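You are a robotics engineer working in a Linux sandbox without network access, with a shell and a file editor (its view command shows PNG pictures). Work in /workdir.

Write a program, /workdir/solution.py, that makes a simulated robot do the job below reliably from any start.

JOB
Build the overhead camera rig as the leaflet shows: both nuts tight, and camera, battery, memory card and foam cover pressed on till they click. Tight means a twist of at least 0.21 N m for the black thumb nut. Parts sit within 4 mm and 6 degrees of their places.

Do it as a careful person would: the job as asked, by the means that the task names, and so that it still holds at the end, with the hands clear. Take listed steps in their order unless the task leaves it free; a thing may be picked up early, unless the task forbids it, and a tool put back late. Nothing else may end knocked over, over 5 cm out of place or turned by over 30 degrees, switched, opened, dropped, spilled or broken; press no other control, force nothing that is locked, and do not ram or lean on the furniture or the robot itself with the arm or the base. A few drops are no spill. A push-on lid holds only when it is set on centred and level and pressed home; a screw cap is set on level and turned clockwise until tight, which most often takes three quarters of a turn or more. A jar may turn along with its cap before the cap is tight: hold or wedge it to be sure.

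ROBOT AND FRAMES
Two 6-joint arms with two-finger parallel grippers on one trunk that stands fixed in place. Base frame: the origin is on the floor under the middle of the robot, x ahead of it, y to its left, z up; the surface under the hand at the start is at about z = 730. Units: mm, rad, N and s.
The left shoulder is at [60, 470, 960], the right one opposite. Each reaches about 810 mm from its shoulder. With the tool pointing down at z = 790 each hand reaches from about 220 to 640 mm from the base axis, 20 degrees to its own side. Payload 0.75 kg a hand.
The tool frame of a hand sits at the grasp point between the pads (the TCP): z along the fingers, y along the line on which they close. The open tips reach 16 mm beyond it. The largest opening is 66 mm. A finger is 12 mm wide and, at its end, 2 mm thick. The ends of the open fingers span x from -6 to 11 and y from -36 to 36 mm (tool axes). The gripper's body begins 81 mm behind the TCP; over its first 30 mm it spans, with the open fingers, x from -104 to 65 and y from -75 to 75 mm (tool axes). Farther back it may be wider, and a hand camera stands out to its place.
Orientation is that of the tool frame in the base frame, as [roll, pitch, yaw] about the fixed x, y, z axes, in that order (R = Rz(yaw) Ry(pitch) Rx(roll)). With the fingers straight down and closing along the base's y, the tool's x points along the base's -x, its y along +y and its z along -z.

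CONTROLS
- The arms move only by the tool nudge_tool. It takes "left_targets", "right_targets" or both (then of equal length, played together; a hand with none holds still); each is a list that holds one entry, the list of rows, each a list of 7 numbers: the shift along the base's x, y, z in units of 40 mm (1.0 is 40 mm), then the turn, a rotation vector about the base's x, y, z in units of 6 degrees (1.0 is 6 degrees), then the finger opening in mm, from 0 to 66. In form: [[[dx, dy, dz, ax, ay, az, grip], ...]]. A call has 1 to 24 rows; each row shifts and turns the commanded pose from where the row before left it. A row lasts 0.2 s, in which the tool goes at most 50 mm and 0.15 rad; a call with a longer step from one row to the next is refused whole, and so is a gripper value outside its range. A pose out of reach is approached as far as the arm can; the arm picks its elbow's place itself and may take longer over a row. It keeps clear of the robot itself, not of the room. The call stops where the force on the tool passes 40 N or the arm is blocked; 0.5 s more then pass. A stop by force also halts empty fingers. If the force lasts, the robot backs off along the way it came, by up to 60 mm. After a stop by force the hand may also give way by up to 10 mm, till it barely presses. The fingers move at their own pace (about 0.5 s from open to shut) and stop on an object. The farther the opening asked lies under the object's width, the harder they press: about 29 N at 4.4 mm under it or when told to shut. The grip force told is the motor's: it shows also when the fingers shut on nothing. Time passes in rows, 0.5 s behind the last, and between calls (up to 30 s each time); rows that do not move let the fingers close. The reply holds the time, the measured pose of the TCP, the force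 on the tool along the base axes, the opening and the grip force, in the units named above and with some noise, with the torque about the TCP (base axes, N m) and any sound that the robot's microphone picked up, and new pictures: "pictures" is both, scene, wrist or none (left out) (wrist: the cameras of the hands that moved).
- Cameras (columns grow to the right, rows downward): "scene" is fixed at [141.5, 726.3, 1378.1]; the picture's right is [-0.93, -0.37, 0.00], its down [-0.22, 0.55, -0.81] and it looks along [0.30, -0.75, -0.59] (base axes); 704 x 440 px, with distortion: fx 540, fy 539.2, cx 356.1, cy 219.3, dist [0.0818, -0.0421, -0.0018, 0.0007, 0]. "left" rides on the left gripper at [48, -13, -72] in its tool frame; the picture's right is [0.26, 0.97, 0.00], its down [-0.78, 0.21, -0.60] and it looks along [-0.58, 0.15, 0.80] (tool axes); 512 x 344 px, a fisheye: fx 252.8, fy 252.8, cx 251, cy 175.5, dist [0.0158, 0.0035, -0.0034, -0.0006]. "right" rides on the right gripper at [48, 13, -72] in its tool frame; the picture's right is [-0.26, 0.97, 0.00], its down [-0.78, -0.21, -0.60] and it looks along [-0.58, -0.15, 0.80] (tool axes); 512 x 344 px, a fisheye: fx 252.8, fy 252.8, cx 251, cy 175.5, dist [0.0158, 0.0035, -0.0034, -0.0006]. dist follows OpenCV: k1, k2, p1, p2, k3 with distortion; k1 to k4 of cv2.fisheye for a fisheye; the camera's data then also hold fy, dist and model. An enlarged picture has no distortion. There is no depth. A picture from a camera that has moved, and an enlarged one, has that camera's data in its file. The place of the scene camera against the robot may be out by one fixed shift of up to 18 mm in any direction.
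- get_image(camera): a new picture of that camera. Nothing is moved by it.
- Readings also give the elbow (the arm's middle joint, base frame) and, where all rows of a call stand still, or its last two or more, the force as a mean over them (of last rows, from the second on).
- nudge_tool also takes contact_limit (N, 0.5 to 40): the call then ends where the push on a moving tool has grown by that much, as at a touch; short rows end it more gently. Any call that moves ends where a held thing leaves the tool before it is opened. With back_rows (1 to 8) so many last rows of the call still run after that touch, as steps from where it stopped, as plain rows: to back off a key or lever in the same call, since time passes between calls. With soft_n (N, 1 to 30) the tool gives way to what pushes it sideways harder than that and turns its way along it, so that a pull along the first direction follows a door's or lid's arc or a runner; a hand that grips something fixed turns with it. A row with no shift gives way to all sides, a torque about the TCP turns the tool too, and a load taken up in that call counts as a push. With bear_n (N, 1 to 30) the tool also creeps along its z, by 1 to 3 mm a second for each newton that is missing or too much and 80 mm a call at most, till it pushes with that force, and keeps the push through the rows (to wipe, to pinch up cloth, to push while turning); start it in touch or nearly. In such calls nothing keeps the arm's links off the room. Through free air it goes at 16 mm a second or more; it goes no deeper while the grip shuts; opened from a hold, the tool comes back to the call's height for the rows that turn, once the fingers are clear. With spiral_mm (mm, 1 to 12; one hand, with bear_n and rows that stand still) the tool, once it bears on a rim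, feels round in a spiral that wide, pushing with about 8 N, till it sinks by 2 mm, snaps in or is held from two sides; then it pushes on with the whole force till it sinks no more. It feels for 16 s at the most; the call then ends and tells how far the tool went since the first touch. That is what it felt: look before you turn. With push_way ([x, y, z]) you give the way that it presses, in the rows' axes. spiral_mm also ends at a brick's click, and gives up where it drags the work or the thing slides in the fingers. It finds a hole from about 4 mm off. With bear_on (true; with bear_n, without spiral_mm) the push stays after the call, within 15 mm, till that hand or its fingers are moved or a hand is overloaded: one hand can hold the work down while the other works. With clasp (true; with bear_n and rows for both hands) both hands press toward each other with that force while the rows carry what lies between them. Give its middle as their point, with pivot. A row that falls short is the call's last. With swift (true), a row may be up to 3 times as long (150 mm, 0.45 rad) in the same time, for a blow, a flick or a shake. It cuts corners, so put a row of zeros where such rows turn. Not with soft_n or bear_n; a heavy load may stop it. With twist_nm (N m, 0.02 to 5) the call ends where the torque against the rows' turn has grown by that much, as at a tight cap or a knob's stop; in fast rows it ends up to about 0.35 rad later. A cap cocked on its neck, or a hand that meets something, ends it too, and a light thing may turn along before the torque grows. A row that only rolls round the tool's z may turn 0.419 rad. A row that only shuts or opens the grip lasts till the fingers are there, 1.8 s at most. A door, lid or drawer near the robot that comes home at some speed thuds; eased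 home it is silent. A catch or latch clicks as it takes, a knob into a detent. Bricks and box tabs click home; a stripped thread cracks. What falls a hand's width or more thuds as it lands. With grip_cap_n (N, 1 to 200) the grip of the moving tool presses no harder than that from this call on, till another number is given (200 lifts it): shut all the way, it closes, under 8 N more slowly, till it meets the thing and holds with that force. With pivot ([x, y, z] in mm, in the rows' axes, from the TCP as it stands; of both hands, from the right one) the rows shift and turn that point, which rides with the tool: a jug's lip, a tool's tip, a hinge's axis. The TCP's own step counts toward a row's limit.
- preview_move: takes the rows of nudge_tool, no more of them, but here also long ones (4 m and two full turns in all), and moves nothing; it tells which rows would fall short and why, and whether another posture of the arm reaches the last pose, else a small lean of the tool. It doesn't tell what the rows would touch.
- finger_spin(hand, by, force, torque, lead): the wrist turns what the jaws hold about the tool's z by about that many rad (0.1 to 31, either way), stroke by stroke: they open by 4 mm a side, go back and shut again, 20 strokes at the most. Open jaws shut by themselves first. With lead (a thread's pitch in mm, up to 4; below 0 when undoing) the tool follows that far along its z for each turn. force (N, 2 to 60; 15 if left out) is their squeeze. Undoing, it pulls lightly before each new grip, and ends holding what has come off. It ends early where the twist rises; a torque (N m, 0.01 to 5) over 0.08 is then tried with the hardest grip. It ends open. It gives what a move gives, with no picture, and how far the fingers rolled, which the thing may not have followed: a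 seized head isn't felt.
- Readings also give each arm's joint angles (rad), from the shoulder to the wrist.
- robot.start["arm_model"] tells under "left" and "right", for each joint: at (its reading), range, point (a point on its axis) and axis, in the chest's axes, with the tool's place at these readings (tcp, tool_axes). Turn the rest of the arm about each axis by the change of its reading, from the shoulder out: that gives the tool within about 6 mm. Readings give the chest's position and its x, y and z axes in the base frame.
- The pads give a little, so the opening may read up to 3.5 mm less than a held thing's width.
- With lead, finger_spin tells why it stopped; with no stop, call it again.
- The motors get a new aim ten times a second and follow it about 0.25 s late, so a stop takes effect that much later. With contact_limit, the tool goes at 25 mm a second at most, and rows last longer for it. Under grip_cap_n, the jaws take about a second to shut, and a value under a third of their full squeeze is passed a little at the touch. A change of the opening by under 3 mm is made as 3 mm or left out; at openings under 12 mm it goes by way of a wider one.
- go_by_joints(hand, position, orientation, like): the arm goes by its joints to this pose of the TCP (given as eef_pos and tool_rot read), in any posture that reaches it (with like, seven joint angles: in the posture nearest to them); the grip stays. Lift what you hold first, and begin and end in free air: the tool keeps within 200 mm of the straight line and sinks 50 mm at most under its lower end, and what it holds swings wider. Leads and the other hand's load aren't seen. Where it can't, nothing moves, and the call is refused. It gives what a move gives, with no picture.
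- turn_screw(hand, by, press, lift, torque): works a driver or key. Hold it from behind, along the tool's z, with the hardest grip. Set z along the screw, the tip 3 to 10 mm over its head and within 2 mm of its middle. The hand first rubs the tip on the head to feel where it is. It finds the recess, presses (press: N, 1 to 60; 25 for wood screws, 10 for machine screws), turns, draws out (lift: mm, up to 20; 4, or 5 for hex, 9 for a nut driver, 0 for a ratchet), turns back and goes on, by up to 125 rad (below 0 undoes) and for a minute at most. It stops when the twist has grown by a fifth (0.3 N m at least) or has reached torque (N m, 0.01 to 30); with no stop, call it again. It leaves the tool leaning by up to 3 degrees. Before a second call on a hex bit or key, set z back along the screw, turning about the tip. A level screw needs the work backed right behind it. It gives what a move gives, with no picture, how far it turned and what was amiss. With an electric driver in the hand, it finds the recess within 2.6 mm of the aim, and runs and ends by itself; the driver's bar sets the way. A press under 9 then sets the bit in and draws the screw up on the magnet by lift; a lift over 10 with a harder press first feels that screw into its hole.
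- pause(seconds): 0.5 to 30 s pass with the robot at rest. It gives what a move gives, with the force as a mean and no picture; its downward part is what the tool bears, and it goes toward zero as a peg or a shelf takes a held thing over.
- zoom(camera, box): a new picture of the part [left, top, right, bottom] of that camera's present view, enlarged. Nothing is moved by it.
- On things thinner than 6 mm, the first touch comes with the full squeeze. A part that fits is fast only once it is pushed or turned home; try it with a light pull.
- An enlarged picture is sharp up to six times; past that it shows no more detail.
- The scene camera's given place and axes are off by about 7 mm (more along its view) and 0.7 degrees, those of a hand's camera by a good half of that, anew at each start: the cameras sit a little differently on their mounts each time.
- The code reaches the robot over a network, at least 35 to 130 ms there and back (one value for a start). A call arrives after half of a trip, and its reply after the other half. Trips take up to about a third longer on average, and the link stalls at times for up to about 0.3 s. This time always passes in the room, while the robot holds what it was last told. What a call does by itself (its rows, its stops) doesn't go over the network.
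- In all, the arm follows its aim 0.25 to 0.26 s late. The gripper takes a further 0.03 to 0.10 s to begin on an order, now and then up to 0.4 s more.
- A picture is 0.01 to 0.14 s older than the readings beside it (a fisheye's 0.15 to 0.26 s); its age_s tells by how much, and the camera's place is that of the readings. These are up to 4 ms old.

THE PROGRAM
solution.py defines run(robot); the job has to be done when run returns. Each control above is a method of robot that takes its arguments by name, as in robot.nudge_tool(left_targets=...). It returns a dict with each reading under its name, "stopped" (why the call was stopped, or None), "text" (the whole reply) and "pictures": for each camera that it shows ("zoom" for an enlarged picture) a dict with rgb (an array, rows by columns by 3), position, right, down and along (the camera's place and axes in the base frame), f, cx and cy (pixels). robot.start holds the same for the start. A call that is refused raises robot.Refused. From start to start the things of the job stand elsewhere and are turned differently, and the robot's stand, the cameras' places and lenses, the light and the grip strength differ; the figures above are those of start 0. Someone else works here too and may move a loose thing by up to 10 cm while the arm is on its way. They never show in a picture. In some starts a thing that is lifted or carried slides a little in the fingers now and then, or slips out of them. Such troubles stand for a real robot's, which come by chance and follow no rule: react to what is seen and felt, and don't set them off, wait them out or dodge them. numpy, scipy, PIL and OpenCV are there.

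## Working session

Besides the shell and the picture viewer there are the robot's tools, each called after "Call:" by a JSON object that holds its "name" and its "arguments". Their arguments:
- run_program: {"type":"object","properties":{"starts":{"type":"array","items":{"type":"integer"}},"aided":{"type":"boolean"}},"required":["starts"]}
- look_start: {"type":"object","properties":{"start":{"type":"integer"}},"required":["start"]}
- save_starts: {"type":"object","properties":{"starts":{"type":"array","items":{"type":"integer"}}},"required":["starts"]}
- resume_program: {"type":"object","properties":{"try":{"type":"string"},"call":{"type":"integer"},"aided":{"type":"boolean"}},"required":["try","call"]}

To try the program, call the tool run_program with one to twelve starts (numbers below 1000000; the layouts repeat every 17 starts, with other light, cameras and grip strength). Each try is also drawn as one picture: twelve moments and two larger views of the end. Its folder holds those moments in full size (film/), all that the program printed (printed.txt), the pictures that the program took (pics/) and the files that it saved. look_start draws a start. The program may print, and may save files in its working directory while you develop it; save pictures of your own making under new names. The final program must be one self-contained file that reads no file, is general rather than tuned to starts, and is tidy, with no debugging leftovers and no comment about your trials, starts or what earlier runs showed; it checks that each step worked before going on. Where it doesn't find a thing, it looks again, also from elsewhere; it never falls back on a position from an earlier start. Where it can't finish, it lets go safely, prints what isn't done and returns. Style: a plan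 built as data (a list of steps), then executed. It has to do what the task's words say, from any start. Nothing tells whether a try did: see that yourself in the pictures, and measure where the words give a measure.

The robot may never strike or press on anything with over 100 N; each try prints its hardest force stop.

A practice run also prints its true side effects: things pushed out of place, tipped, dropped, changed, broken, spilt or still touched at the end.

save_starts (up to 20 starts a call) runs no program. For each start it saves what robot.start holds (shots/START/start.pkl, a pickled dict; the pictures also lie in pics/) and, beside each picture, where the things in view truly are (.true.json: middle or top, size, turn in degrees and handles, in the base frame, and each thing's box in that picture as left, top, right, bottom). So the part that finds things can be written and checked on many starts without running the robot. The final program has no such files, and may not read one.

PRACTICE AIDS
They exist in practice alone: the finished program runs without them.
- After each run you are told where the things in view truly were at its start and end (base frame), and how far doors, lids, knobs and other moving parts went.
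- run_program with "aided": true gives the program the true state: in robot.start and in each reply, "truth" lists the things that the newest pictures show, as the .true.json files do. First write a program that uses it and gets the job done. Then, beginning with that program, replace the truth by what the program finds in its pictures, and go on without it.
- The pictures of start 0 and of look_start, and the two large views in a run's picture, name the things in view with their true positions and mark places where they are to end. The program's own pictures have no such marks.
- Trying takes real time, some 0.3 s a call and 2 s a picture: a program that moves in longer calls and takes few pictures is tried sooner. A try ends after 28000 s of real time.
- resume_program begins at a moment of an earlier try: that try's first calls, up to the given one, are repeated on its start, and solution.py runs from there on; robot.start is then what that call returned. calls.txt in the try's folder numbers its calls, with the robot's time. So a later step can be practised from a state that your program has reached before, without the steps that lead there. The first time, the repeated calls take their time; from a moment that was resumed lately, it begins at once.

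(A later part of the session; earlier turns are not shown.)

```bash
cd /workdir; cat runs/036_start3/log.txt | cut -c1-170
```

```text
 915.4 #688 STEP 12 right nut cpu 1
 915.4 #688   pick nut at [ 291.7 -319.5  741.5]: right tilt -37 at [ 4.9  0.  16.8] w29 cost 1.1
 930.5 #690     look r nut 0.78 (2.4,0.3)
 931.4 #691     glide r err [-1.3 -0.4  0.4 -0.2  0.4  0.1] F [ 0.8 -0.7  0.3]
 931.4 #692     look r nut 0.78 (1.6,0.2)
 932.8 #693     glide r err [-0.6 -0.9  0.1 -0.2  0.2  0.1] F [0.7 0.5 0.5]
 934.4 #694     shut 27.9 (w 29) force 32.3
 935.7 #695     glide r err [-0.3  0.3 -1.2  0.1  0.   0.1] F [ 2.8  2.  -2.3]
 935.7 #696     hold r open 27.9 0.80 0.79 moved [0.1 0.2 0. ] [-0.3 -0.2 -1.1]
 935.7 #696   insert right tilt -38 at [ 2.5  1.4 15.1] w29 cost 13.7
 953.2 #698     hold r open 27.9 0.85 0.85 moved [-0.  -0.1 -0. ] [-0.1 -0.1 -0.4]
 953.2 #699     anchor left [519.6, 119.0, 1011.9] [1.0, -0.2, 1.1] [0.04, 0.07, -0.05]
 959.1 #701     look r nut 0.83 (0.0,0.0)
 959.1 #702     look l nut 0.86 (0.2,0.0); right post 0.66 (1.2,0.9); !right diffuser 0.27 (3.5,1.3)
 959.1 #702    watch h 15.5 error [0.88 0.9 ]
 960.4 #703     glide r err [ 1.   1.2  2.  -0.2 -0.4 -0. ] F [-3.4 -1.   0.3]
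 960.4 #704     look r nut 0.83 (0.0,0.0)
 960.4 #705     look l nut 0.81 (0.3,0.2); right post 0.63 (0.8,0.5)
 960.4 #705    watch h 8.6 error [1.83 0.21]
 961.5 #706     glide r err [ 0.3  0.1 -1.1 -0.2  0.2 -0.1] F [ 4.7  1.4 -0.6]
 961.5 #707     look r nut 0.81 (0.0,0.0)
 961.5 #708     look l nut 0.86 (0.4,0.0); right post 0.64 (0.3,0.1)
 961.5 #708    watch h 3.5 error [0.76 0.33]
 961.5 #708    slide from 19.5 error [0.76 0.33]
 961.5 #708    lowest -3.0
 962.6 #709     lead1 z 982.1 err [-0.1  0.6 -0.7 -0.  -0.1 -0.1] F [ 0.9 -0.3  1. ] M [-0.07  0.06  0.06]
 963.4 #710     lead1 z 978.6 err [-0.8  1.   1.8  0.2 -0.2  0.2] F [0.2 0.8 1.8] M [-0.02  0.04  0.05]
 964.1 #711     lead1 z 975.1 err [-1.   0.7  1.3  0.2 -0.2  0.3] F [ 0.4 -0.6  1.2] M [-0.01  0.07  0.08]
 964.1 #711    slid True to 10.3 error [1.24 0.29]
 970.2 #713     lead4 z 971.6 err [-0.2  0.8  2.4  0.4 -0.1  0.2] F [3.  0.9 1. ] M [0.06 0.11 0.06]
 971.8 #714     lead4 z 975.3 err [ 0.2  0.5  1.6  0.1 -0.3 -0.1] F [-4.  -0.5 -0.4] M [ 0.04 -0.04 -0.09]
 971.8 #715     look r nut 0.81 (0.6,0.1)
 971.8 #715    watch h -8.8 error [0.01 0.02]
 973.7 #716     lead6 z 973.7 err [-0.6  0.   2.7  0.2 -0.4  0.5] F [4.5 1.8 0.7] M [-0.07  0.06  0.05]
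 975.3 #717     lead4 z 975.2 err [ 0.1 -0.4  0.6 -0.  -0.3 -0.1] F [-2.8 -1.  -1. ] M [ 0.03 -0.05 -0.04]
 977.1 #718     lead6 z 973.7 err [-0.3  0.1  2.   0.1 -0.1  0.4] F [5.4 1.  1.2] M [0.01 0.07 0.07]
 978.5 #719     lead4 z 975.2 err [-0.1 -0.4  0.7 -0.1 -0.2  0.1] F [-4.3 -1.1 -0.6] M [ 0.01 -0.05 -0.02]
 980.3 #720     lead6 z 973.6 err [ 0.1 -0.2  2.   0.2  0.   0.1] F [3.4 0.4 1.2] M [0.01 0.18 0.08]
 981.7 #721     lead4 z 975.1 err [-0.6  0.6 -0.3  0.1  0.1 -0.1] F [-3.9 -0.3 -1. ] M [ 0.05 -0.05 -0.04]
 983.5 #722     lead6 z 973.6 err [-0.3  0.1  1.4  0.1  0.2 -0. ] F [3.9 1.9 0.7] M [0.01 0.24 0.05]
 984.8 #723     lead4 z 975.1 err [-0.8 -0.3  0.8  0.1 -0.2 -0.2] F [-3.9 -1.1 -0.4] M [ 0.02 -0.04 -0.04]
 986.6 #724     lead6 z 973.5 err [ 0.3 -0.1  2.2  0.2  0.2  0.3] F [2.4 0.2 2.3] M [-0.18  0.23  0.04]
 988.0 #725     lead4 z 975.0 err [ 0.4  0.1 -0.2  0.2  0.1 -0.1] F [-2.9 -0.8 -0.2] M [ 0.05 -0.03 -0.05]
 990.2 #726     lead6 z 973.4 err [-0.1  0.3  1.4  0.2  0.1  0.3] F [4.2 0.8 0.5] M [-0.06  0.11  0.08]
 991.6 #727     lead4 z 975.0 err [-0.5  0.1 -0.4  0.1  0.1  0.1] F [-4.7 -0.2  0. ] M [ 0.03 -0.01 -0.05]
 991.6 #728     look r nut 0.80 (0.6,0.1)
 991.6 #728    watch h -9.1 error [0.07 0.01]
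 993.9 #729     lead6 z 973.5 err [0.1 0.5 1.2 0.1 0.2 0.2] F [3.9 0.6 1.7] M [0.02 0.16 0.06]
 995.3 #730     lead4 z 975.0 err [-0.3  0.4 -0.2  0.2  0.1  0.2] F [-3.  -0.5  0. ] M [ 0.05 -0.02 -0.09]
 997.5 #731     lead6 z 973.5 err [ 0.1  0.7  1.2 -0.   0.3  0.1] F [1.8 0.3 2.3] M [-0.01  0.33  0.07]
 998.9 #732     lead4 z 975.0 err [ 0.9 -0.5 -0.4 -0.3 -0.2  0. ] F [-3.6 -1.5 -0.8] M [ 0.02 -0.08 -0.06]
1001.1 #733     lead6 z 973.4 err [ 0.7 -1.   0.9  0.1  0.1  0.1] F [ 1.5 -0.1  2.2] M [-0.09  0.21  0.1 ]
1002.5 #734     lead4 z 974.9 err [ 0.1  0.  -0.7 -0.  -0.  -0.1] F [-3.5 -1.2 -0.3] M [ 0.06 -0.03 -0.03]
1004.2 #735     lead6 z 973.3 err [ 0.5 -0.   0.7  0.1  0.3  0.1] F [2.9 0.2 1.7] M [-0.04  0.19  0.07]
1005.8 #736     lead4 z 974.9 err [ 0.9  0.2 -0.4  0.1 -0.1 -0.1] F [-3.8 -0.7 -1.5] M [ 0.05 -0.05 -0.06]
1007.6 #737     lead6 z 973.3 err [0.2 0.1 0.9 0.1 0.1 0.4] F [5.  0.7 1.4] M [-0.06  0.12  0.09]
1009.0 #738     lead4 z 974.8 err [-0.3  0.1 -0.2 -0.1 -0.   0.1] F [-3.6 -0.3 -1. ] M [ 0.03 -0.04 -0.04]
1010.8 #739     lead6 z 973.2 err [0.2 0.3 0.9 0.1 0.4 0.1] F [3.2 1.3 1.2] M [-0.02  0.22  0.08]
1012.2 #740     lead4 z 974.7 err [-0.8 -0.5 -0.5  0.2  0.1 -0. ] F [-3.  -1.  -0.5] M [ 0.02 -0.04 -0.02]
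1012.2 #741     look r nut 0.81 (0.3,0.0)
1012.2 #741    watch h -9.5 error [0.06 0.02]
1014.5 #742     lead6 z 973.2 err [ 0.2  0.3  1.1  0.2  0.5 -0.1] F [3.2 0.1 1.2] M [-0.02  0.2   0.11]
1015.9 #743     lead4 z 974.7 err [ 0.6  0.  -0.   0.2  0.  -0. ] F [-4.3 -0.4  0.3] M [ 0.02 -0.07 -0.06]
1017.7 #744     lead6 z 973.1 err [ 0.4 -0.1  1.6 -0.   0.3  0.2] F [3.3 0.3 1.5] M [0.1  0.12 0.1 ]
1019.1 #745     lead4 z 974.7 err [-0.3 -0.3 -0.7 -0.1  0.1  0.1] F [-3.9 -1.  -0.5] M [-0.01 -0.05 -0.04]
1021.3 #746     lead6 z 973.1 err [ 0.2 -0.6  1.3  0.1  0.4 -0.2] F [ 1.7 -0.1  2. ] M [-0.13  0.35  0.1 ]
1022.6 #747     lead4 z 974.6 err [0.6 0.1 0.1 0.  0.2 0. ] F [-3.2  0.1  0.1] M [-0.01 -0.04  0.  ]
1025.2 #748     lead6 z 973.0 err [0.6 0.  1.6 0.1 0.2 0.1] F [2.2 0.1 1. ] M [0.01 0.21 0.03]
1026.6 #749     lead4 z 974.5 err [ 0.6 -0.5  0.6  0.1 -0.1 -0.3] F [-3.4 -0.8 -0.7] M [ 0.02 -0.03 -0.05]
1028.4 #750     lead6 z 973.0 err [ 0.2 -0.5  1.9  0.2  0.   0. ] F [ 3.6 -0.5  1.7] M [-0.09  0.18  0.06]
1029.8 #751     lead4 z 974.5 err [ 0.1 -0.4 -0.1 -0.3 -0.1 -0.1] F [-2.3 -1.   0.4] M [ 0.03 -0.04 -0.05]
1031.6 #752     lead6 z 972.9 err [ 0.8 -0.2  1.2  0.1  0.1  0.1] F [ 2.2 -0.1  2.2] M [-0.04  0.15  0.04]
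1033.0 #753     lead4 z 974.4 err [-0.1  0.2 -0.6 -0.  -0.1  0. ] F [-4.2 -1.1 -1.4] M [ 0.04 -0.06 -0.05]
1033.0 #754     look r nut 0.81 (0.7,0.1)
1033.0 #754    watch h -10.3 error [0.13 0.05]
1034.9 #755     lead6 z 972.7 err [ 0.3 -0.2  0.9  0.2  0.3  0.2] F [ 2.9 -0.1  1.2] M [-0.02  0.16  0.04]
1036.4 #756     lead4 z 974.2 err [0.4 0.7 0.  0.1 0.  0.2] F [-3.5 -1.1 -0.5] M [ 0.03 -0.02 -0.03]
1039.0 #757     lead6 z 972.6 err [ 0.   0.5  1.6  0.1 -0.1  0.5] F [4.1 1.4 1.1] M [0.03 0.12 0.08]
1040.4 #758     lead4 z 974.1 err [ 0.  -0.5 -0.3  0.1  0.2 -0.2] F [-4.4 -1.3 -0.3] M [ 0.04 -0.03 -0.08]
1042.2 #759     lead6 z 972.6 err [0.2 0.  0.9 0.1 0.4 0.2] F [2.6 0.  1.8] M [0.   0.27 0.08]
1043.5 #760     lead4 z 974.1 err [ 0.2 -0.7 -0.  -0.2 -0.1 -0.1] F [-2.9 -0.7 -0.2] M [-0.04 -0.03 -0.07]
1045.3 #761     lead6 z 972.5 err [ 0.3 -0.2  0.5  0.1  0.3  0.3] F [ 3.1 -0.5  1.3] M [-0.1   0.14  0.09]
1046.9 #762     lead4 z 974.0 err [ 0.1  0.7 -0.1 -0.1  0.   0.2] F [-4.3 -1.4 -0.3] M [ 0.02 -0.08 -0.05]
1049.1 #763     lead6 z 972.4 err [-0.1  0.4  1.2  0.2 -0.1  0.4] F [3.9 1.6 0.6] M [-0.03  0.08  0.11]
1050.5 #764     lead4 z 974.0 err [-0.8  0.2 -0.   0.2 -0.1 -0.2] F [-3.8 -0.9 -0.1] M [ 0.   -0.04 -0.04]
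1052.3 #765     lead6 z 972.4 err [0.5 0.2 1.4 0.3 0.2 0.3] F [3.  0.2 2.1] M [-0.11  0.17  0.1 ]
1053.7 #766     lead4 z 973.9 err [ 0.8 -0.3  0.2 -0.1  0.3 -0. ] F [-3.9 -1.1 -0.5] M [ 0.01 -0.07 -0.04]
1053.7 #767     look r nut 0.81 (0.5,0.1)
1053.7 #767    watch h -10.0 error [0.08 0.07]
1056.4 #768     lead6 z 972.5 err [ 0.6 -0.2  1.6  0.1  0.3  0.1] F [2.1 0.1 1.7] M [-0.11  0.24  0.07]
1057.8 #769     lead4 z 974.0 err [ 0.2  0.4 -1.1  0.2 -0.2  0.1] F [-3.3 -0.7 -0.5] M [ 0.01 -0.01 -0.06]
1059.6 #770     lead6 z 972.5 err [0.5 0.2 0.4 0.1 0.1 0.9] F [4.8 0.7 0.9] M [-0.02 -0.04  0.04]
1061.0 #771     lead4 z 974.0 err [ 0.5 -0.7 -0.  -0.  -0.1 -0.1] F [-3.8 -0.9 -0.5] M [ 0.01 -0.02 -0.04]
1062.8 #772     lead6 z 972.4 err [-0.2 -0.6  1.4  0.2  0.1 -0.2] F [4.7 0.7 2.6] M [-0.05  0.22  0.02]
1064.3 #773     lead4 z 973.9 err [-0.6  0.4 -0.8 -0.1  0.1 -0. ] F [-3.4 -1.4 -0.5] M [-0.02 -0.06 -0.05]
1066.0 #774     lead6 z 972.4 err [-0.3  0.4  0.8  0.2  0.3  0.2] F [2.1 1.3 0.5] M [0.01 0.21 0.04]
1067.4 #775     lead4 z 973.9 err [-0.2  0.  -0.1 -0.1  0.2  0.2] F [-2.9 -0.4 -0.6] M [ 0.01 -0.03 -0.04]
1069.6 #776     lead6 z 972.3 err [-0.  -0.1  1.6  0.2  0.2 -0.1] F [2.8 0.5 2.1] M [-0.05  0.26  0.06]
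1071.0 #777     lead4 z 973.8 err [ 0.2 -0.8 -0.4 -0.2 -0.1 -0.1] F [-3.8 -1.4 -0.3] M [ 0.03 -0.05 -0.09]
1072.8 #778     lead6 z 972.2 err [ 0.4 -1.1  1.   0.2  0.3  0.3] F [3.  0.1 2.5] M [-0.21  0.21  0.07]
1074.2 #779     lead4 z 973.8 err [ 0.2 -0.3  0.3  0.2 -0.  -0.2] F [-3.1 -0.5 -0.5] M [ 0.   -0.03 -0.02]
1074.2 #780     look r nut 0.79 (0.5,0.1)
1074.2 #780    watch h -10.6 error [0.09 0.11]
1076.2 #781     lead6 z 972.1 err [0.2 0.1 1.5 0.2 0.1 0.1] F [3.4 0.6 2.8] M [-0.06  0.22  0.1 ]
1077.6 #782     lead4 z 973.7 err [ 0.1  0.8 -0.7  0.2  0.   0. ] F [-4.2 -0.8 -1. ] M [ 0.04 -0.03 -0.03]
1079.8 #783     lead6 z 972.1 err [ 0.1  0.7  0.9  0.2  0.  -0. ] F [3.3 0.1 2.9] M [-0.08  0.24  0.1 ]
1081.2 #784     lead4 z 973.6 err [ 0.   0.2 -0.7  0.  -0.2  0.3] F [-3.9 -0.6 -0.2] M [ 0.05 -0.02 -0.06]
1083.0 #785     lead6 z 972.0 err [-0.2  0.1  0.7  0.2 -0.1  0.5] F [3.  0.1 1.6] M [-0.06  0.12  0.07]
1084.4 #786     lead4 z 973.5 err [ 0.3  0.5 -0.8  0.1 -0.   0. ] F [-3.5 -0.2  0.1] M [ 0.05 -0.05 -0.05]
1086.2 #787     lead6 z 972.0 err [-0.3  0.1  0.7  0.2 -0.1  0.5] F [4.2 0.6 0.7] M [-0.12  0.13  0.07]
1087.5 #788     lead4 z 973.5 err [ 0.4 -1.  -0.7 -0.1  0.3  0.1] F [-2.6 -0.9 -0.8] M [ 0.03 -0.02 -0.02]
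1089.7 #789     lead6 z 971.9 err [ 0.3 -0.7  0.9  0.1  0.3  0.4] F [3.5 0.4 0.2] M [-0.12  0.13  0.09]
1091.1 #790     lead4 z 973.4 err [-0.5 -0.6  0.2 -0.  -0.1 -0.1] F [-3.7 -1.7 -0.4] M [ 0.   -0.07 -0.03]
1092.9 #791     lead6 z 971.9 err [ 0.4 -0.6  1.3  0.3  0.2  0.1] F [ 2.  -0.6  2.6] M [-0.11  0.21  0.12]
1094.3 #792     lead4 z 973.4 err [-0.2  0.7 -0.1 -0.  -0.   0.1] F [-3.9 -0.8 -0.5] M [ 0.02 -0.06 -0.05]
1094.3 #793     look r nut 0.81 (0.5,0.1)
1094.3 #793    watch h -10.6 error [0.06 0.04]
1096.6 #794     lead6 z 972.0 err [0.2 0.2 1.4 0.3 0.2 0.2] F [ 3.6 -0.3  0.6] M [-0.08  0.18  0.08]
1098.0 #795     lead4 z 973.5 err [-0.2  0.  -0.6  0.   0.1 -0.3] F [-3.  -0.3  0.3] M [ 0.08 -0.06 -0.06]
1099.9 #796     lead6 z 971.9 err [0.5 0.  1.  0.3 0.2 0.2] F [2.4 0.6 1.5] M [-0.05  0.13  0.08]
1101.3 #797     lead4 z 973.4 err [-0.4 -0.3 -0.5 -0.1 -0.   0.1] F [-3.1 -1.3 -1.5] M [ 0.04 -0.04 -0.04]
1103.1 #798     lead6 z 971.9 err [ 0.  -0.2  1.3  0.2  0.3  0.2] F [2.5 0.2 1.6] M [0.01 0.2  0.09]
1104.5 #799     lead4 z 973.4 err [ 1.3 -0.2 -0.4  0.1 -0.   0.2] F [-3.9 -0.5 -0.9] M [ 0.02 -0.09 -0.08]
1106.2 #800     lead6 z 971.8 err [ 0.4 -0.5  1.2  0.1  0.   0.6] F [ 2.4 -0.2  1.2] M [-0.14  0.16  0.1 ]
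1107.6 #801     lead4 z 973.3 err [-0.3  0.   0.1 -0.  -0.   0.1] F [-3.6 -1.2 -0.5] M [ 0.04 -0.02 -0.04]
1109.4 #802     lead6 z 971.7 err [-0.2  0.3  1.5  0.3  0.1  0.4] F [3.3 0.9 1.5] M [-0.08  0.15  0.05]
1110.8 #803     lead4 z 973.3 err [ 0.6 -0.4  0.   0.1 -0.   0.1] F [-2.9 -0.5 -0.5] M [ 0.02 -0.03 -0.05]
1113.0 #804     lead6 z 971.7 err [ 0.5 -0.6  1.5  0.3  0.2 -0.1] F [3.4 0.2 0.9] M [-0.17  0.18  0.11]
1114.4 #805     lead4 z 973.2 err [ 0.6 -0.4 -0.3 -0.  -0.   0.1] F [-2.9  0.1 -0.1] M [ 0.02 -0.06 -0.06]
1114.4 #806     look r nut 0.80 (0.8,0.1)
1114.4 #806    watch h -11.5 error [0.1  0.09]
1116.7 #807     lead6 z 971.4 err [ 0.1 -0.4  1.6  0.2  0.1  0.2] F [3.5 0.7 0.7] M [0.01 0.15 0.05]
1118.1 #808     lead4 z 972.9 err [-0.4 -0.1 -0.6 -0.1  0.1 -0. ] F [-3.2  0.1 -0.5] M [-0.03 -0.03 -0.03]
1119.9 #809     lead6 z 971.4 err [-0.1  0.1  1.1  0.4  0.2  0.2] F [2.9 0.5 2.2] M [-0.09  0.2   0.09]
1121.3 #810     lead4 z 972.9 err [-0.2  0.8 -0.6  0.1 -0.   0.1] F [-3.5 -0.6 -0.2] M [ 0.01 -0.04 -0.05]
1123.6 #811     lead6 z 971.3 err [-0.1  0.4  1.1  0.1  0.1  0.2] F [4.7 1.  0.1] M [0.06 0.08 0.04]
1125.0 #812     lead4 z 972.8 err [-0.2  0.   0.6 -0.1 -0.1 -0. ] F [-4.  -0.6 -0.3] M [ 0.02 -0.07 -0.04]
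1126.7 #813     lead6 z 971.3 err [-0.2 -0.4  1.8  0.4 -0.   0.3] F [4.1 1.5 2.4] M [-0.11  0.18  0.07]
1128.1 #814     lead4 z 972.8 err [-0.5 -0.   0.2  0.2 -0.1  0. ] F [-3.3 -1.5  0.2] M [ 0.02 -0.04 -0.05]
1129.9 #815     lead6 z 971.2 err [ 0.3 -0.1  1.7  0.2  0.2  0.1] F [3.2 0.3 2.1] M [-0.12  0.24  0.05]
1131.3 #816     lead4 z 972.7 err [ 0.7 -0.8 -0.3  0.   0.1  0.1] F [-2.9  0.1  0. ] M [ 0.01 -0.05 -0.04]
1133.2 #817     lead6 z 971.1 err [-0.3 -0.8  1.3  0.2  0.1 -0.1] F [4.3 1.2 0.3] M [-0.07  0.13  0.06]
1134.6 #818     lead4 z 972.7 err [-0.5 -0.7 -0.3  0.1  0.  -0.1] F [-3.1 -1.1 -0.6] M [ 0.03 -0.07 -0.04]
1134.6 #819     look r nut 0.82 (0.3,0.1)
1134.6 #819    watch h -11.8 error [0.04 0.07]
1136.5 #820     lead6 z 971.0 err [-0.3 -0.4  1.3  0.3  0.3  0.3] F [3.2 0.3 1.5] M [-0.06  0.16  0.09]
1137.8 #821     lead4 z 972.5 err [-0.2  0.6  0.9 -0.2 -0.   0.1] F [-2.8 -1.1 -0.7] M [ 0.03 -0.02 -0.04]
1139.6 #822     lead6 z 971.0 err [ 0.2  0.9  2.3  0.4  0.2 -0.1] F [ 3.  -0.2  1.8] M [-0.07  0.22  0.08]
1141.0 #823     lead4 z 972.5 err [-0.2 -0.2  0.2  0.   0.1 -0. ] F [-4.3 -1.   0.4] M [ 0.   -0.05 -0.03]
1142.8 #824     lead6 z 970.9 err [ 0.1 -0.   1.6  0.4  0.3  0.1] F [2.5 0.9 3. ] M [-0.04  0.23  0.09]
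1144.2 #825     lead4 z 972.4 err [-0.1 -0.4 -0.4 -0.1  0.  -0. ] F [-3.  -1.3 -0.4] M [-0.02 -0.07 -0.04]
1146.0 #826     lead6 z 970.8 err [ 0.4 -1.   1.   0.3  0.4  0.3] F [2.3 1.  1.5] M [-0.15  0.17  0.11]
1147.4 #827     lead4 z 972.4 err [ 0.6 -0.  -0.5  0.1  0.1  0.1] F [-4.2 -0.7  0. ] M [ 0.02 -0.05 -0.08]
1150.0 #828     lead6 z 970.8 err [ 0.3 -0.   1.4  0.2  0.2  0.2] F [2.7 0.5 1.9] M [-0.01  0.2   0.06]
1151.3 #829     lead4 z 972.3 err [ 0.1 -0.3  0.2  0.1 -0.  -0.1] F [-3.5 -1.7  0.3] M [ 0.02 -0.03 -0.05]
1153.1 #830     lead6 z 970.7 err [ 0.4 -0.1  0.1  0.2  0.2  0.4] F [ 3.  -0.5  1.1] M [-0.13  0.16  0.06]
1154.5 #831     lead4 z 972.2 err [-0.   0.4  0.3 -0.  -0.   0. ] F [-3.1 -0.8 -0.4] M [ 0.08 -0.03 -0.06]
1154.5 #832     look r nut 0.81 (0.6,0.1)
1154.5 #832    watch h -11.7 error [0.05 0.04]
1156.4 #833     lead6 z 970.9 err [-0.  -0.4  1.3  0.2  0.1  0.3] F [3.5 0.8 2.9] M [-0.19  0.14  0.1 ]
1157.8 #834     lead4 z 972.4 err [ 0.6 -0.2  0.1 -0.  -0.1  0.1] F [-3.4 -0.5 -0.4] M [ 0.04 -0.02 -0.02]
1160.0 #835     lead6 z 970.8 err [ 0.  -0.1  1.4  0.3 -0.  -0. ] F [2.6 0.5 2.6] M [-0.06  0.21  0.06]
1161.4 #836     lead4 z 972.3 err [-1.  -0.4  0.3  0.1 -0.1 -0. ] F [-3.4 -0.3 -0.2] M [ 0.04 -0.04 -0.04]
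1163.2 #837     lead6 z 970.8 err [ 0.2 -0.5  1.3  0.3  0.2  0.3] F [2.9 1.2 2. ] M [-0.16  0.21  0.08]
1164.6 #838     lead4 z 972.3 err [ 0.2  0.7  0.3  0.   0.2 -0.1] F [-3.   0.3  0.5] M [ 0.03 -0.07 -0.02]
1167.2 #839     lead6 z 970.7 err [0.1 0.6 2.1 0.4 0.2 0.1] F [ 3.3 -0.3  2.7] M [-0.05  0.24  0.07]
< truncated lines 168-242 >
... 0.   0.3] F [-2.9 -0.9  0.5] M [ 0.06 -0.04 -0.02]
1275.5 #910     look r nut 0.78 (0.8,0.1)
1275.5 #910    watch h -14.6 error [0.14 0.15]
1277.8 #911     lead6 z 968.4 err [-0.2 -0.4  2.4  0.2  0.3  0. ] F [2.7 0.3 2.3] M [-0.05  0.2   0.08]
1279.2 #912     lead4 z 969.9 err [-0.  -0.2  0.1 -0.2 -0.  -0.2] F [-3.4 -0.5  0.1] M [ 0.03 -0.06 -0.06]
1281.0 #913     lead6 z 968.3 err [ 0.1 -0.2  1.7  0.2  0.   0.6] F [3.1 0.2 1.7] M [-0.16  0.14  0.11]
1282.6 #914     lead4 z 969.8 err [-0.   0.7 -0.2 -0.1  0.1  0.1] F [-3.6 -1.5  0.4] M [ 0.03 -0.1  -0.07]
1284.7 #915     lead6 z 968.3 err [0.3 0.2 1.5 0.3 0.3 0.2] F [ 3.4 -0.3  1.4] M [-0.03  0.19  0.1 ]
1286.1 #916     lead4 z 969.8 err [ 0.4  0.   0.1 -0.1 -0.2 -0.2] F [-4.4 -0.5 -0.1] M [ 0.   -0.06 -0.04]
1288.3 #917     lead6 z 968.2 err [ 0.4 -0.1  1.6  0.2  0.   0.1] F [ 2.  -0.2  1.5] M [-0.04  0.18  0.02]
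1289.7 #918     lead4 z 969.7 err [0.3 0.2 1.2 0.1 0.3 0.1] F [-3.9 -1.   0.5] M [ 0.03 -0.05 -0.04]
1292.3 #919     lead6 z 968.1 err [-0.3  0.5  2.5  0.4  0.2 -0.1] F [2.  0.3 2.9] M [0.06 0.27 0.08]
1293.8 #920     lead4 z 969.7 err [-0.3  0.3 -0.3  0.1 -0.1 -0.1] F [-4.1  0.2 -1.2] M [ 0.03 -0.04 -0.09]
1295.5 #921     lead6 z 968.1 err [-0.4  0.1  1.3  0.2 -0.1  0.6] F [3.7 0.6 0.9] M [-0.15  0.1   0.11]
1297.1 #922     lead4 z 969.6 err [0.4 0.1 0.  0.1 0.  0.2] F [-2.8 -0.5 -0.3] M [ 0.04 -0.09 -0.06]
1297.1 #923     look r nut 0.79 (0.9,0.1)
1297.1 #923    watch h -14.2 error [0.1  0.04]
1299.4 #924     lead6 z 968.3 err [ 0.  -0.2  1.3  0.2  0.1  0.2] F [3.6 1.  2.3] M [-0.14  0.23  0.1 ]
1300.8 #925     lead4 z 969.8 err [ 0.1  0.2 -0.1  0.2 -0.1  0. ] F [-3.9 -1.4 -0.3] M [ 0.01 -0.05 -0.06]
1302.6 #926     lead6 z 968.2 err [-0.3  0.2  1.5  0.1 -0.1  0.9] F [4.4 0.4 1.5] M [-0.13  0.01  0.09]
1304.0 #927     lead4 z 969.8 err [-0.8  0.2  0.7 -0.2 -0.1  0.1] F [-3.5 -0.3 -0.7] M [ 0.02 -0.04 -0.07]
1305.8 #928     lead6 z 968.2 err [-0.4 -0.1  2.5  0.3  0.1  0. ] F [ 2.6 -0.2  3.2] M [-0.06  0.27  0.09]
1307.2 #929     lead4 z 969.7 err [-0.3  0.1 -1.  -0.   0.4  0.1] F [-3.  -0.9 -0.7] M [ 0.01 -0.03 -0.04]
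1309.8 #930     lead6 z 968.1 err [-0.1  0.2  0.9  0.2  0.3 -0.1] F [3.1 0.2 1.2] M [0.01 0.26 0.1 ]
1311.1 #931     lead4 z 969.6 err [-0.2  0.9 -0.3  0.1 -0.1 -0.1] F [-2.9  0.2  0. ] M [ 0.03 -0.05 -0.06]
1312.9 #932     lead6 z 968.1 err [ 0.3  0.5  1.9  0.2 -0.   0.7] F [3.6 0.2 2. ] M [-0.1   0.17  0.1 ]
1314.3 #933     lead4 z 969.6 err [ 0.5  0.2 -0.3  0.  -0.   0.1] F [-4.1 -0.5 -0.2] M [-0.02 -0.04 -0.06]
1316.1 #934     lead6 z 968.0 err [-0.1 -0.1  1.1  0.  -0.2  0.7] F [3.9 1.  0.9] M [-0.15 -0.02  0.12]
1317.5 #935     lead4 z 969.5 err [ 0.2  0.2 -0.4 -0.1 -0.   0.2] F [-3.3 -1.5 -0.8] M [ 0.01 -0.03  0.03]
1317.5 #936     look r nut 0.80 (0.7,0.1)
1317.5 #936    watch h -15.2 error [0.08 0.06]
1320.2 #937     lead6 z 967.7 err [-0.4  0.1  2.4  0.2 -0.   0.1] F [4.1 1.8 1.2] M [0.02 0.12 0.05]
1321.5 #938     lead4 z 969.2 err [-0.  -0.9 -0.7 -0.  -0.1 -0. ] F [-4.5 -0.6  0. ] M [-0.03 -0.05 -0.05]
1323.3 #939     lead6 z 967.7 err [ 0.  -0.8  1.2  0.2  0.1  0.3] F [ 2.7 -0.4  1.1] M [-0.11  0.15  0.07]
1324.7 #940     lead4 z 969.2 err [ 0.5 -0.8  1.   0.   0.  -0.1] F [-4.2 -0.1 -0.2] M [ 0.04 -0.05 -0.04]
1326.5 #941     lead6 z 967.6 err [-0.  -0.9  2.7  0.3  0.1  0.1] F [2.7 0.  2.3] M [-0.05  0.21  0.11]
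1327.9 #942     lead4 z 969.1 err [-0.4  0.4  0.5  0.2 -0.1 -0. ] F [-4.3 -0.6 -0.9] M [ 0.05  0.   -0.06]
1329.7 #943     lead6 z 967.6 err [-0.1  0.5  2.1  0.3  0.1  0.4] F [3.1 0.8 0.4] M [-0.07  0.17  0.09]
1331.1 #944     lead4 z 969.1 err [ 0.6  1.   0.3  0.   0.1 -0. ] F [-3.  -0.4 -1. ] M [ 0.01 -0.08 -0.01]
1333.2 #945     lead6 z 967.5 err [-0.3  0.6  2.1  0.2 -0.3  0.5] F [4.1 1.7 1.9] M [-0.18  0.02  0.11]
1334.9 #946     lead4 z 969.0 err [ 0.1  0.2  0.6 -0.1  0.   0.2] F [-4.2 -1.5 -0.5] M [ 0.04 -0.07 -0.06]
1338.1 #947     lead11 z 967.4 err [-0.2  0.2  2.2  0.1 -0.1  0.2] F [4.4 1.3 1.2] M [-0.05  0.19  0.1 ]
1339.5 #948     lead4 z 969.0 err [-0.3 -0.5 -0.8  0.   0.1 -0.2] F [-3.5 -1.2 -0.6] M [ 0.04 -0.02 -0.05]
1339.5 #949     look r nut 0.78 (1.0,0.1)
1339.5 #949    watch h -15.2 error [0.2  0.11]
1343.6 #950     lead11 z 967.4 err [-0.1 -0.3  1.1 -0.1  0.1  0.2] F [2.6 0.2 1.8] M [-0.04  0.17  0.07]
1345.0 #951     lead4 z 969.0 err [-0.9  0.1 -0.7 -0.1 -0.1 -0.1] F [-3.4 -0.8  0.1] M [ 0.01 -0.06 -0.02]
1347.8 #952     lead11 z 967.4 err [ 0.  -0.2  1.   0.1  0.1  0.4] F [3.5 0.  2.5] M [-0.04  0.21  0.11]
1349.2 #953     lead4 z 968.9 err [ 0.3 -0.2 -0.4 -0.  -0.1  0.1] F [-3.4 -0.3 -0.8] M [ 0.01 -0.02 -0.05]
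1352.0 #954     lead11 z 967.3 err [ 0.3 -0.6  1.2  0.2  0.   0.5] F [3.3 0.1 1.1] M [-0.08  0.11  0.08]
1353.4 #955     lead4 z 968.8 err [-0.2  0.  -0.7 -0.1 -0.  -0.1] F [-3.2  0.3 -1.2] M [ 0.   -0.03 -0.04]
1356.2 #956     lead11 z 967.3 err [-0.1 -0.1  1.1  0.2 -0.   0.3] F [2.7 0.6 3.1] M [-0.14  0.19  0.13]
1357.5 #957     lead4 z 968.8 err [-0.1 -0.5 -0.7  0.1 -0.1  0.1] F [-2.8 -1.2 -0.1] M [ 0.02 -0.08 -0.06]
1360.3 #958     lead11 z 967.2 err [ 0.2 -0.5  0.5  0.1  0.2  0.1] F [3.6 0.6 1.4] M [-0.05  0.19  0.09]
1361.7 #959     lead4 z 968.7 err [-0.2 -0.2 -0.7 -0.1 -0.   0.2] F [-3.9 -0.6 -0.1] M [ 0.05 -0.06 -0.02]
1364.5 #960     lead11 z 967.2 err [-0.3 -0.2  0.8  0.2  0.1  0.1] F [3.8 0.9 1.9] M [0.01 0.18 0.09]
1365.9 #961     lead4 z 968.7 err [-0.7  0.  -1.2  0.   0.  -0.1] F [-3.5 -1.4 -0.6] M [ 0.06 -0.04 -0.08]
1365.9 #962     look r nut 0.77 (0.7,0.1)
1365.9 #962    watch h -15.7 error [0.14 0.09]
1368.9 #963     lead11 z 967.1 err [ 0.5 -0.3  0.3  0.2  0.1 -0.1] F [2.9 0.9 0.9] M [-0.03  0.14  0.07]
1370.3 #964     lead4 z 968.6 err [-0.   0.5  0.5 -0.1  0.  -0.1] F [-3.5 -0.8 -0.9] M [ 0.03 -0.05 -0.06]
1373.2 #965     lead11 z 967.0 err [-0.1  0.4  2.   0.2  0.   0.4] F [3.7 1.3 1.2] M [-0.07  0.12  0.08]
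1374.8 #966     lead4 z 968.5 err [-0.3 -0.4 -1.   0.   0.1  0.1] F [-3.1 -0.3  0. ] M [ 0.   -0.05 -0.04]
1378.4 #967     lead11 z 967.0 err [ 0.3 -0.3  0.3  0.1  0.4  0.2] F [2.7 0.5 0.9] M [0.01 0.15 0.1 ]
1379.8 #968     lead4 z 968.5 err [ 0.4  0.6 -0.3 -0.1 -0.  -0.1] F [-3.8 -1.2 -1. ] M [ 0.03 -0.06 -0.06]
1383.8 #969     lead11 z 966.9 err [0.1 0.6 1.2 0.1 0.1 0.1] F [ 2.7 -0.1  0.7] M [-0.07  0.19  0.05]
1385.1 #970     lead4 z 968.4 err [ 0.   0.8 -0.7 -0.1 -0.1 -0. ] F [-3.4 -0.4 -0.1] M [ 0.04 -0.02 -0.07]
1388.3 #971     lead11 z 966.8 err [-0.1  0.7  0.5  0.1  0.1  0.4] F [3.9 1.2 0.8] M [0.02 0.07 0.11]
1389.7 #972     lead4 z 968.4 err [-0.5  0.5 -1.2 -0.1  0.1  0.1] F [-3.2 -0.7 -1.1] M [ 0.04 -0.07 -0.03]
1392.5 #973     lead11 z 966.8 err [-0.5  0.4  0.7  0.2  0.  -0.1] F [ 3.1 -0.1  1.7] M [0.03 0.27 0.19]
1393.9 #974     lead4 z 968.3 err [ 0.1  1.   0.1  0.1  0.1 -0.1] F [-3.5 -0.6  0.9] M [ 0.06 -0.04 -0.03]
1393.9 #975     look r nut 0.76 (0.4,0.1)
1393.9 #975    watch h -15.9 error [0.08 0.09]
1398.1 #976     lead11 z 966.8 err [-0.1  1.4  1.5  0.1 -0.2  0.9] F [3.7 0.5 1.9] M [0.05 0.05 0.15]
1399.6 #977     lead4 z 968.3 err [ 0.4 -0.5  0.1  0.   0.  -0.1] F [-3.3 -0.1 -0.1] M [ 0.   -0.02 -0.09]
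1402.4 #978     lead11 z 966.8 err [-0.1  0.1  1.6 -0.  -0.7  1.8] F [ 2.8 -0.4  2.3] M [0.01 0.22 0.48]
1403.7 #979     lead4 z 968.3 err [-0.9  0.6 -1.3  0.   0.1 -0.1] F [-2.6 -0.1 -0.8] M [ 0.04 -0.04 -0.03]
1407.7 #980     lead11 z 966.8 err [-0.8  2.6  1.  -0.1 -1.2  2.3] F [4.  0.8 1.8] M [-0.05  0.08  0.47]
1409.1 #981     lead4 z 968.3 err [-0.7  0.5 -0.8 -0.2 -0.2  0.1] F [-2.7 -0.9 -0.4] M [ 0.03 -0.03 -0.06]
1413.7 #982   REPLY stopped in row 11 (right hand): the torque grew by the amount asked; the commanded pose is now the measured one []
1413.7 #983     anchor right [518.1, -224.1, 970.5] [1.0, 1.8, -5.3] [0.1, -0.17, -0.08]
1416.2 #984     lead5 z 968.3 err [-0.8 -0.6  5.4 -0.2  0.3  0.1] F [-2.8 -0.7 -0.8] M [ 0.01 -0.03 -0.04]
1419.0 #985     lead11 z 966.8 err [-1.5  2.2  6.4  0.1 -1.5  2.1] F [5.6 1.4 2.5] M [-0.02  0.18  0.54]
1420.4 #986     lead4 z 968.3 err [-0.6 -0.1  2.6 -0.  -0.2  0. ] F [-2.6 -1.3 -0.1] M [ 0.01 -0.05 -0.06]
1423.2 #987     lead11 z 966.8 err [-0.8  1.8  4.  -0.  -1.2  2.1] F [4.4 2.4 1.8] M [-0.03  0.14  0.51]
1424.6 #988     lead4 z 968.3 err [ 0.3 -0.4  1.2  0.1 -0.1 -0.3] F [-3.5 -1.  -0.2] M [ 0.04 -0.06 -0.05]
1424.6 #989     look r nut 0.78 (0.7,0.0)
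1424.6 #989    watch h -16.2 error [0.15 0.09]
1427.9 #990     lead11 z 966.8 err [-1.1  2.1  2.8 -0.1 -1.2  1.9] F [4.2 0.7 2.1] M [-0.05  0.23  0.52]
1429.3 #991     lead4 z 968.3 err [-0.2 -0.3  0.9 -0.  -0.  -0. ] F [-3.2 -0.5 -0.5] M [ 0.05 -0.06 -0.09]
1432.1 #992     lead11 z 966.8 err [-1.   2.   2.5 -0.1 -1.1  1.7] F [4.5 0.4 1.2] M [-0.02  0.21  0.52]
1433.5 #993     lead4 z 968.3 err [-0.5  0.1  0.2 -0.2 -0.1 -0.1] F [-3.8 -0.9 -0.9] M [-0.01 -0.03 -0.04]
1436.3 #994     lead11 z 966.8 err [-0.6  1.9  1.9  0.2 -0.9  1.8] F [4.3 1.1 2.3] M [-0.02  0.16  0.47]
1437.8 #995     lead4 z 968.3 err [-0.7  0.3 -0.3  0.2  0.1 -0. ] F [-3.8 -0.2  0.4] M [ 0.03 -0.04 -0.05]
1441.4 #996     lead11 z 966.8 err [-0.5  1.8  1.2 -0.1 -0.8  1.8] F [5.2 1.  0.8] M [-0.01  0.16  0.45]
1442.8 #997     lead4 z 968.3 err [-0.4  0.1 -0.3  0.1 -0.   0.1] F [-3.7 -0.5  0.2] M [ 0.05 -0.02 -0.01]
1445.6 #998     lead11 z 966.8 err [-0.9  1.6  1.6 -0.1 -0.8  1.8] F [4.5 1.4 0.2] M [0.01 0.15 0.43]
1447.0 #999     lead4 z 968.3 err [-0.6 -0.4  0.7 -0.1 -0.  -0.1] F [-4.7 -1.1 -0.8] M [ 0.05 -0.03 -0.04]
1451.4 #1000     lead11 z 966.8 err [-0.4  1.7  2.3 -0.  -0.8  1.7] F [4.2 1.1 0.1] M [-0.02  0.19  0.42]
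1452.8 #1001     lead4 z 968.3 err [ 0.6 -0.1  1.1 -0.1  0.3 -0. ] F [-3.7 -0.5 -0.4] M [ 0.   -0.03 -0.04]
1452.8 #1002     look r nut 0.78 (0.5,0.1)
1452.8 #1002    watch h -15.6 error [0.05 0.05]
1456.5 #1003     lead11 z 966.9 err [-1.4  1.3  2.3 -0.  -0.9  1.6] F [5.3 2.1 1.9] M [-0.05  0.22  0.49]
1457.8 #1004     lead4 z 968.4 err [-0.8 -0.   0.2  0.1 -0.1 -0. ] F [-3.4 -1.   0.1] M [ 0.   -0.03 -0.05]
1461.4 #1005     lead11 z 966.9 err [-0.4  1.4  2.   0.1 -0.8  1.4] F [2.2 0.1 1.5] M [-0.05  0.21  0.41]
1462.8 #1006     lead4 z 968.4 err [ 0.4  0.2  0.6  0.  -0.  -0.1] F [-4.3 -0.2  0.1] M [ 0.01 -0.03 -0.05]
1465.6 #1007     lead11 z 966.8 err [-1.3  1.4  2.5 -0.  -1.1  1.5] F [4.6 0.8 2.1] M [-0.07  0.23  0.46]
1467.0 #1008     lead4 z 968.3 err [-1.8  0.   0.2  0.1 -0.1 -0.1] F [-3.7 -1.1 -0.4] M [ 0.02 -0.01 -0.04]
1469.8 #1009     lead11 z 966.8 err [ 0.1  1.6  1.7  0.  -0.5  1.9] F [ 3.3 -0.2  1. ] M [0.   0.13 0.44]
1471.3 #1010     lead4 z 968.3 err [-0.1  0.8  0.3 -0.1 -0.1 -0. ] F [-4.6 -1.3 -1.7] M [ 0.04 -0.07 -0.07]
1474.5 #1011     lead11 z 966.8 err [-0.5  1.2  1.4  0.  -0.7  1.9] F [4.7 1.1 0.6] M [-0.05  0.09  0.42]
1475.8 #1012     lead4 z 968.3 err [ 0.1  0.3  0.4  0.1  0.3 -0.1] F [-3.4 -1.8  0.1] M [ 0.06 -0.01 -0.08]
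1480.2 #1013     lead11 z 966.8 err [-0.3  1.2  2.   0.  -0.7  1.8] F [3.3 1.6 1.1] M [-0.07  0.24  0.42]
1481.6 #1014     lead4 z 968.3 err [-0.7  0.2  0.7 -0.1 -0.   0. ] F [-3.1 -0.3 -0.2] M [ 0.04 -0.06 -0.04]
1481.6 #1015     look r nut 0.80 (0.2,0.1)
1481.6 #1015    watch h -16.2 error [0.03 0.03]
1484.5 #1016     lead11 z 966.8 err [-0.5  1.4  2.5 -0.  -0.8  1.4] F [4.4 0.1 0.8] M [-0.06  0.2   0.46]
1485.9 #1017     lead4 z 968.3 err [-0.1  0.9  0.8 -0.2 -0.  -0. ] F [-2.4 -1.4 -1.4] M [ 0.01 -0.05 -0.04]
1488.7 #1018     lead11 z 966.8 err [-0.6  1.4  2.3  0.1 -0.6  1.4] F [2.8 0.9 1.6] M [-0.04  0.19  0.43]
1490.1 #1019     lead4 z 968.3 err [-0.6 -0.4  0.7 -0.1 -0.1  0. ] F [-3.7 -0.3  0. ] M [ 0.   -0.05 -0.04]
1493.7 #1020     lead11 z 966.8 err [-0.6  0.9  2.   0.1 -0.6  1.4] F [4.  1.5 1. ] M [-0.06  0.2   0.42]
1495.1 #1021     lead4 z 968.3 err [-0.3 -0.6 -0.2  0.1  0.  -0.1] F [-3.2 -1.1  0. ] M [ 0.07 -0.04 -0.06]
1497.9 #1022     lead11 z 966.8 err [-0.5  1.4  1.1  0.1 -0.6  1.5] F [ 4.3 -0.2  1.8] M [-0.08  0.24  0.4 ]
1499.4 #1023     lead4 z 968.3 err [-0.3  0.5 -0.6  0.2  0.   0.2] F [-4.   0.   0.1] M [ 0.06 -0.05 -0.05]
1501.0 #1024   REPLY stopped in row 6 (right hand): the torque grew by the amount asked; the commanded pose is now the measured one []
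1501.0 #1025     anchor right [520.3, -224.7, 970.5] [-2.2, 0.8, -2.0] [0.14, -0.03, -0.05]
1503.2 #1026     lead4 z 968.3 err [ 0.8 -0.7  0.  -0.1 -0.2  0.2] F [-4.  -1.3 -1.3] M [ 0.   -0.06 -0.02]
1506.8 #1027     lead11 z 966.8 err [ 0.6  1.1  1.4 -0.1 -0.2  1.6] F [2.7 0.4 2.3] M [-0.01  0.25  0.4 ]
1508.2 #1028     lead4 z 968.3 err [ 2.2 -0.6 -1.2 -0.1 -0.   0.1] F [-4.1 -0.6 -0.4] M [ 0.02 -0.04 -0.04]
1508.2 #1029     look r nut 0.79 (0.3,0.1)
1508.2 #1029    watch h -15.9 error [0.08 0.08]
1511.5 #1030     lead11 z 966.8 err [ 0.1  1.   0.7  0.1 -0.4  1.5] F [4.2 1.4 1.1] M [-0.11  0.23  0.3 ]
1512.9 #1031     lead4 z 968.3 err [ 0.  -0.6 -0.1  0.1  0.   0.2] F [-3.5 -0.5 -1. ] M [ 0.07 -0.04 -0.03]
1514.6 #1032   REPLY stopped in row 6 (right hand): the torque grew by the amount asked; the commanded pose is now the measured one []
1514.6 #1033     anchor right [520.4, -225.5, 971.2] [2.0, 0.6, -1.9] [0.08, 0.0, -0.07]
1516.7 #1034     lead4 z 968.3 err [ 0.3 -0.2  0.5 -0.3  0.2  0. ] F [-3.2 -1.4 -1.2] M [-0.01 -0.06 -0.06]
1518.2 #1035   REPLY stopped in row 3 (right hand): the torque grew by the amount asked; the commanded pose is now the measured one []
1518.2 #1036     anchor right [521.3, -225.4, 971.2] [-1.0, 0.6, -0.1] [0.09, 0.07, 0.01]
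1521.8 #1038     glide r err [ 0.8 -2.8 -2.4  0.1  0.3  0. ] F [ 0.9  0.1 -0.6]
1521.8 #1039    seat worth {0: 0.77, 5: 0.66, 10: 0.49, 15: 0.39, 21: 0.39, 28: 0.35} right nut 0.77 (1.6,0.7)
1521.8 #1039   placed: off [ 0.  -0.1  0.6  0.2  0.4  0. ]
1521.8 #1039 STEP 13 lens cpu 30
1521.8 #1039   pick lens at [ 484.2 -306.   741.5]: right tilt -52 at [ 0.  0. 60.] w56 cost 0.8
1529.0 #1042     look r lens 0.75 (1.2,0.1)
1530.2 #1043     glide r err [ 0.3  2.3  1.3  0.2 -0.   0. ] F [-1.8  0.2  1.5]
1530.2 #1044     look r lens 0.78 (0.4,0.1)
1531.5 #1045     glide r err [ 2.   0.8  1.1  0.2 -0.1  0. ] F [-1.4  0.4  1.1]
1532.3 #1046     glide r err [ 0.9 -0.4 -1.1 -0.1 -0.1 -0.1] F [ 0.8 -0.2  1. ]
1533.9 #1047     shut 55.5 (w 56) force 32.7
1536.0 #1048   REPLY stopped in row 4 (right hand): the held thing left the tool; the commanded pose is now the measured one []
1536.0 #1049     anchor right [485.8, -315.6, 830.2] [-0.4, -0.8, -0.6] [0.0, 0.0, 0.04]
1536.7 #1049 PRINT trouble: stopped in row 4 (right hand): the held thing left the tool; the commanded pose is now the measured one
1536.7 #1049 Traceback (most recent call last):
  File "solution.py", line 2238, in run
    carry_out(rig, *([rig.survey], [rig.draw_foot])[k] if k < 0 else (rig.mount, PLAN[k]))
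    ~~~~~~~~~^^^^^^^^^^^^^^^^^^^^^^^^^^^^^^^^^^^^^^^^^^^^^^^^^^^^^^^^^^^^^^^^^^^^^^^^^^^^^
  File "solution.py", line 2092, in carry_out
    raise Lost('gave up after repeated trouble')
<run_path>.Lost: gave up after repeated trouble
```

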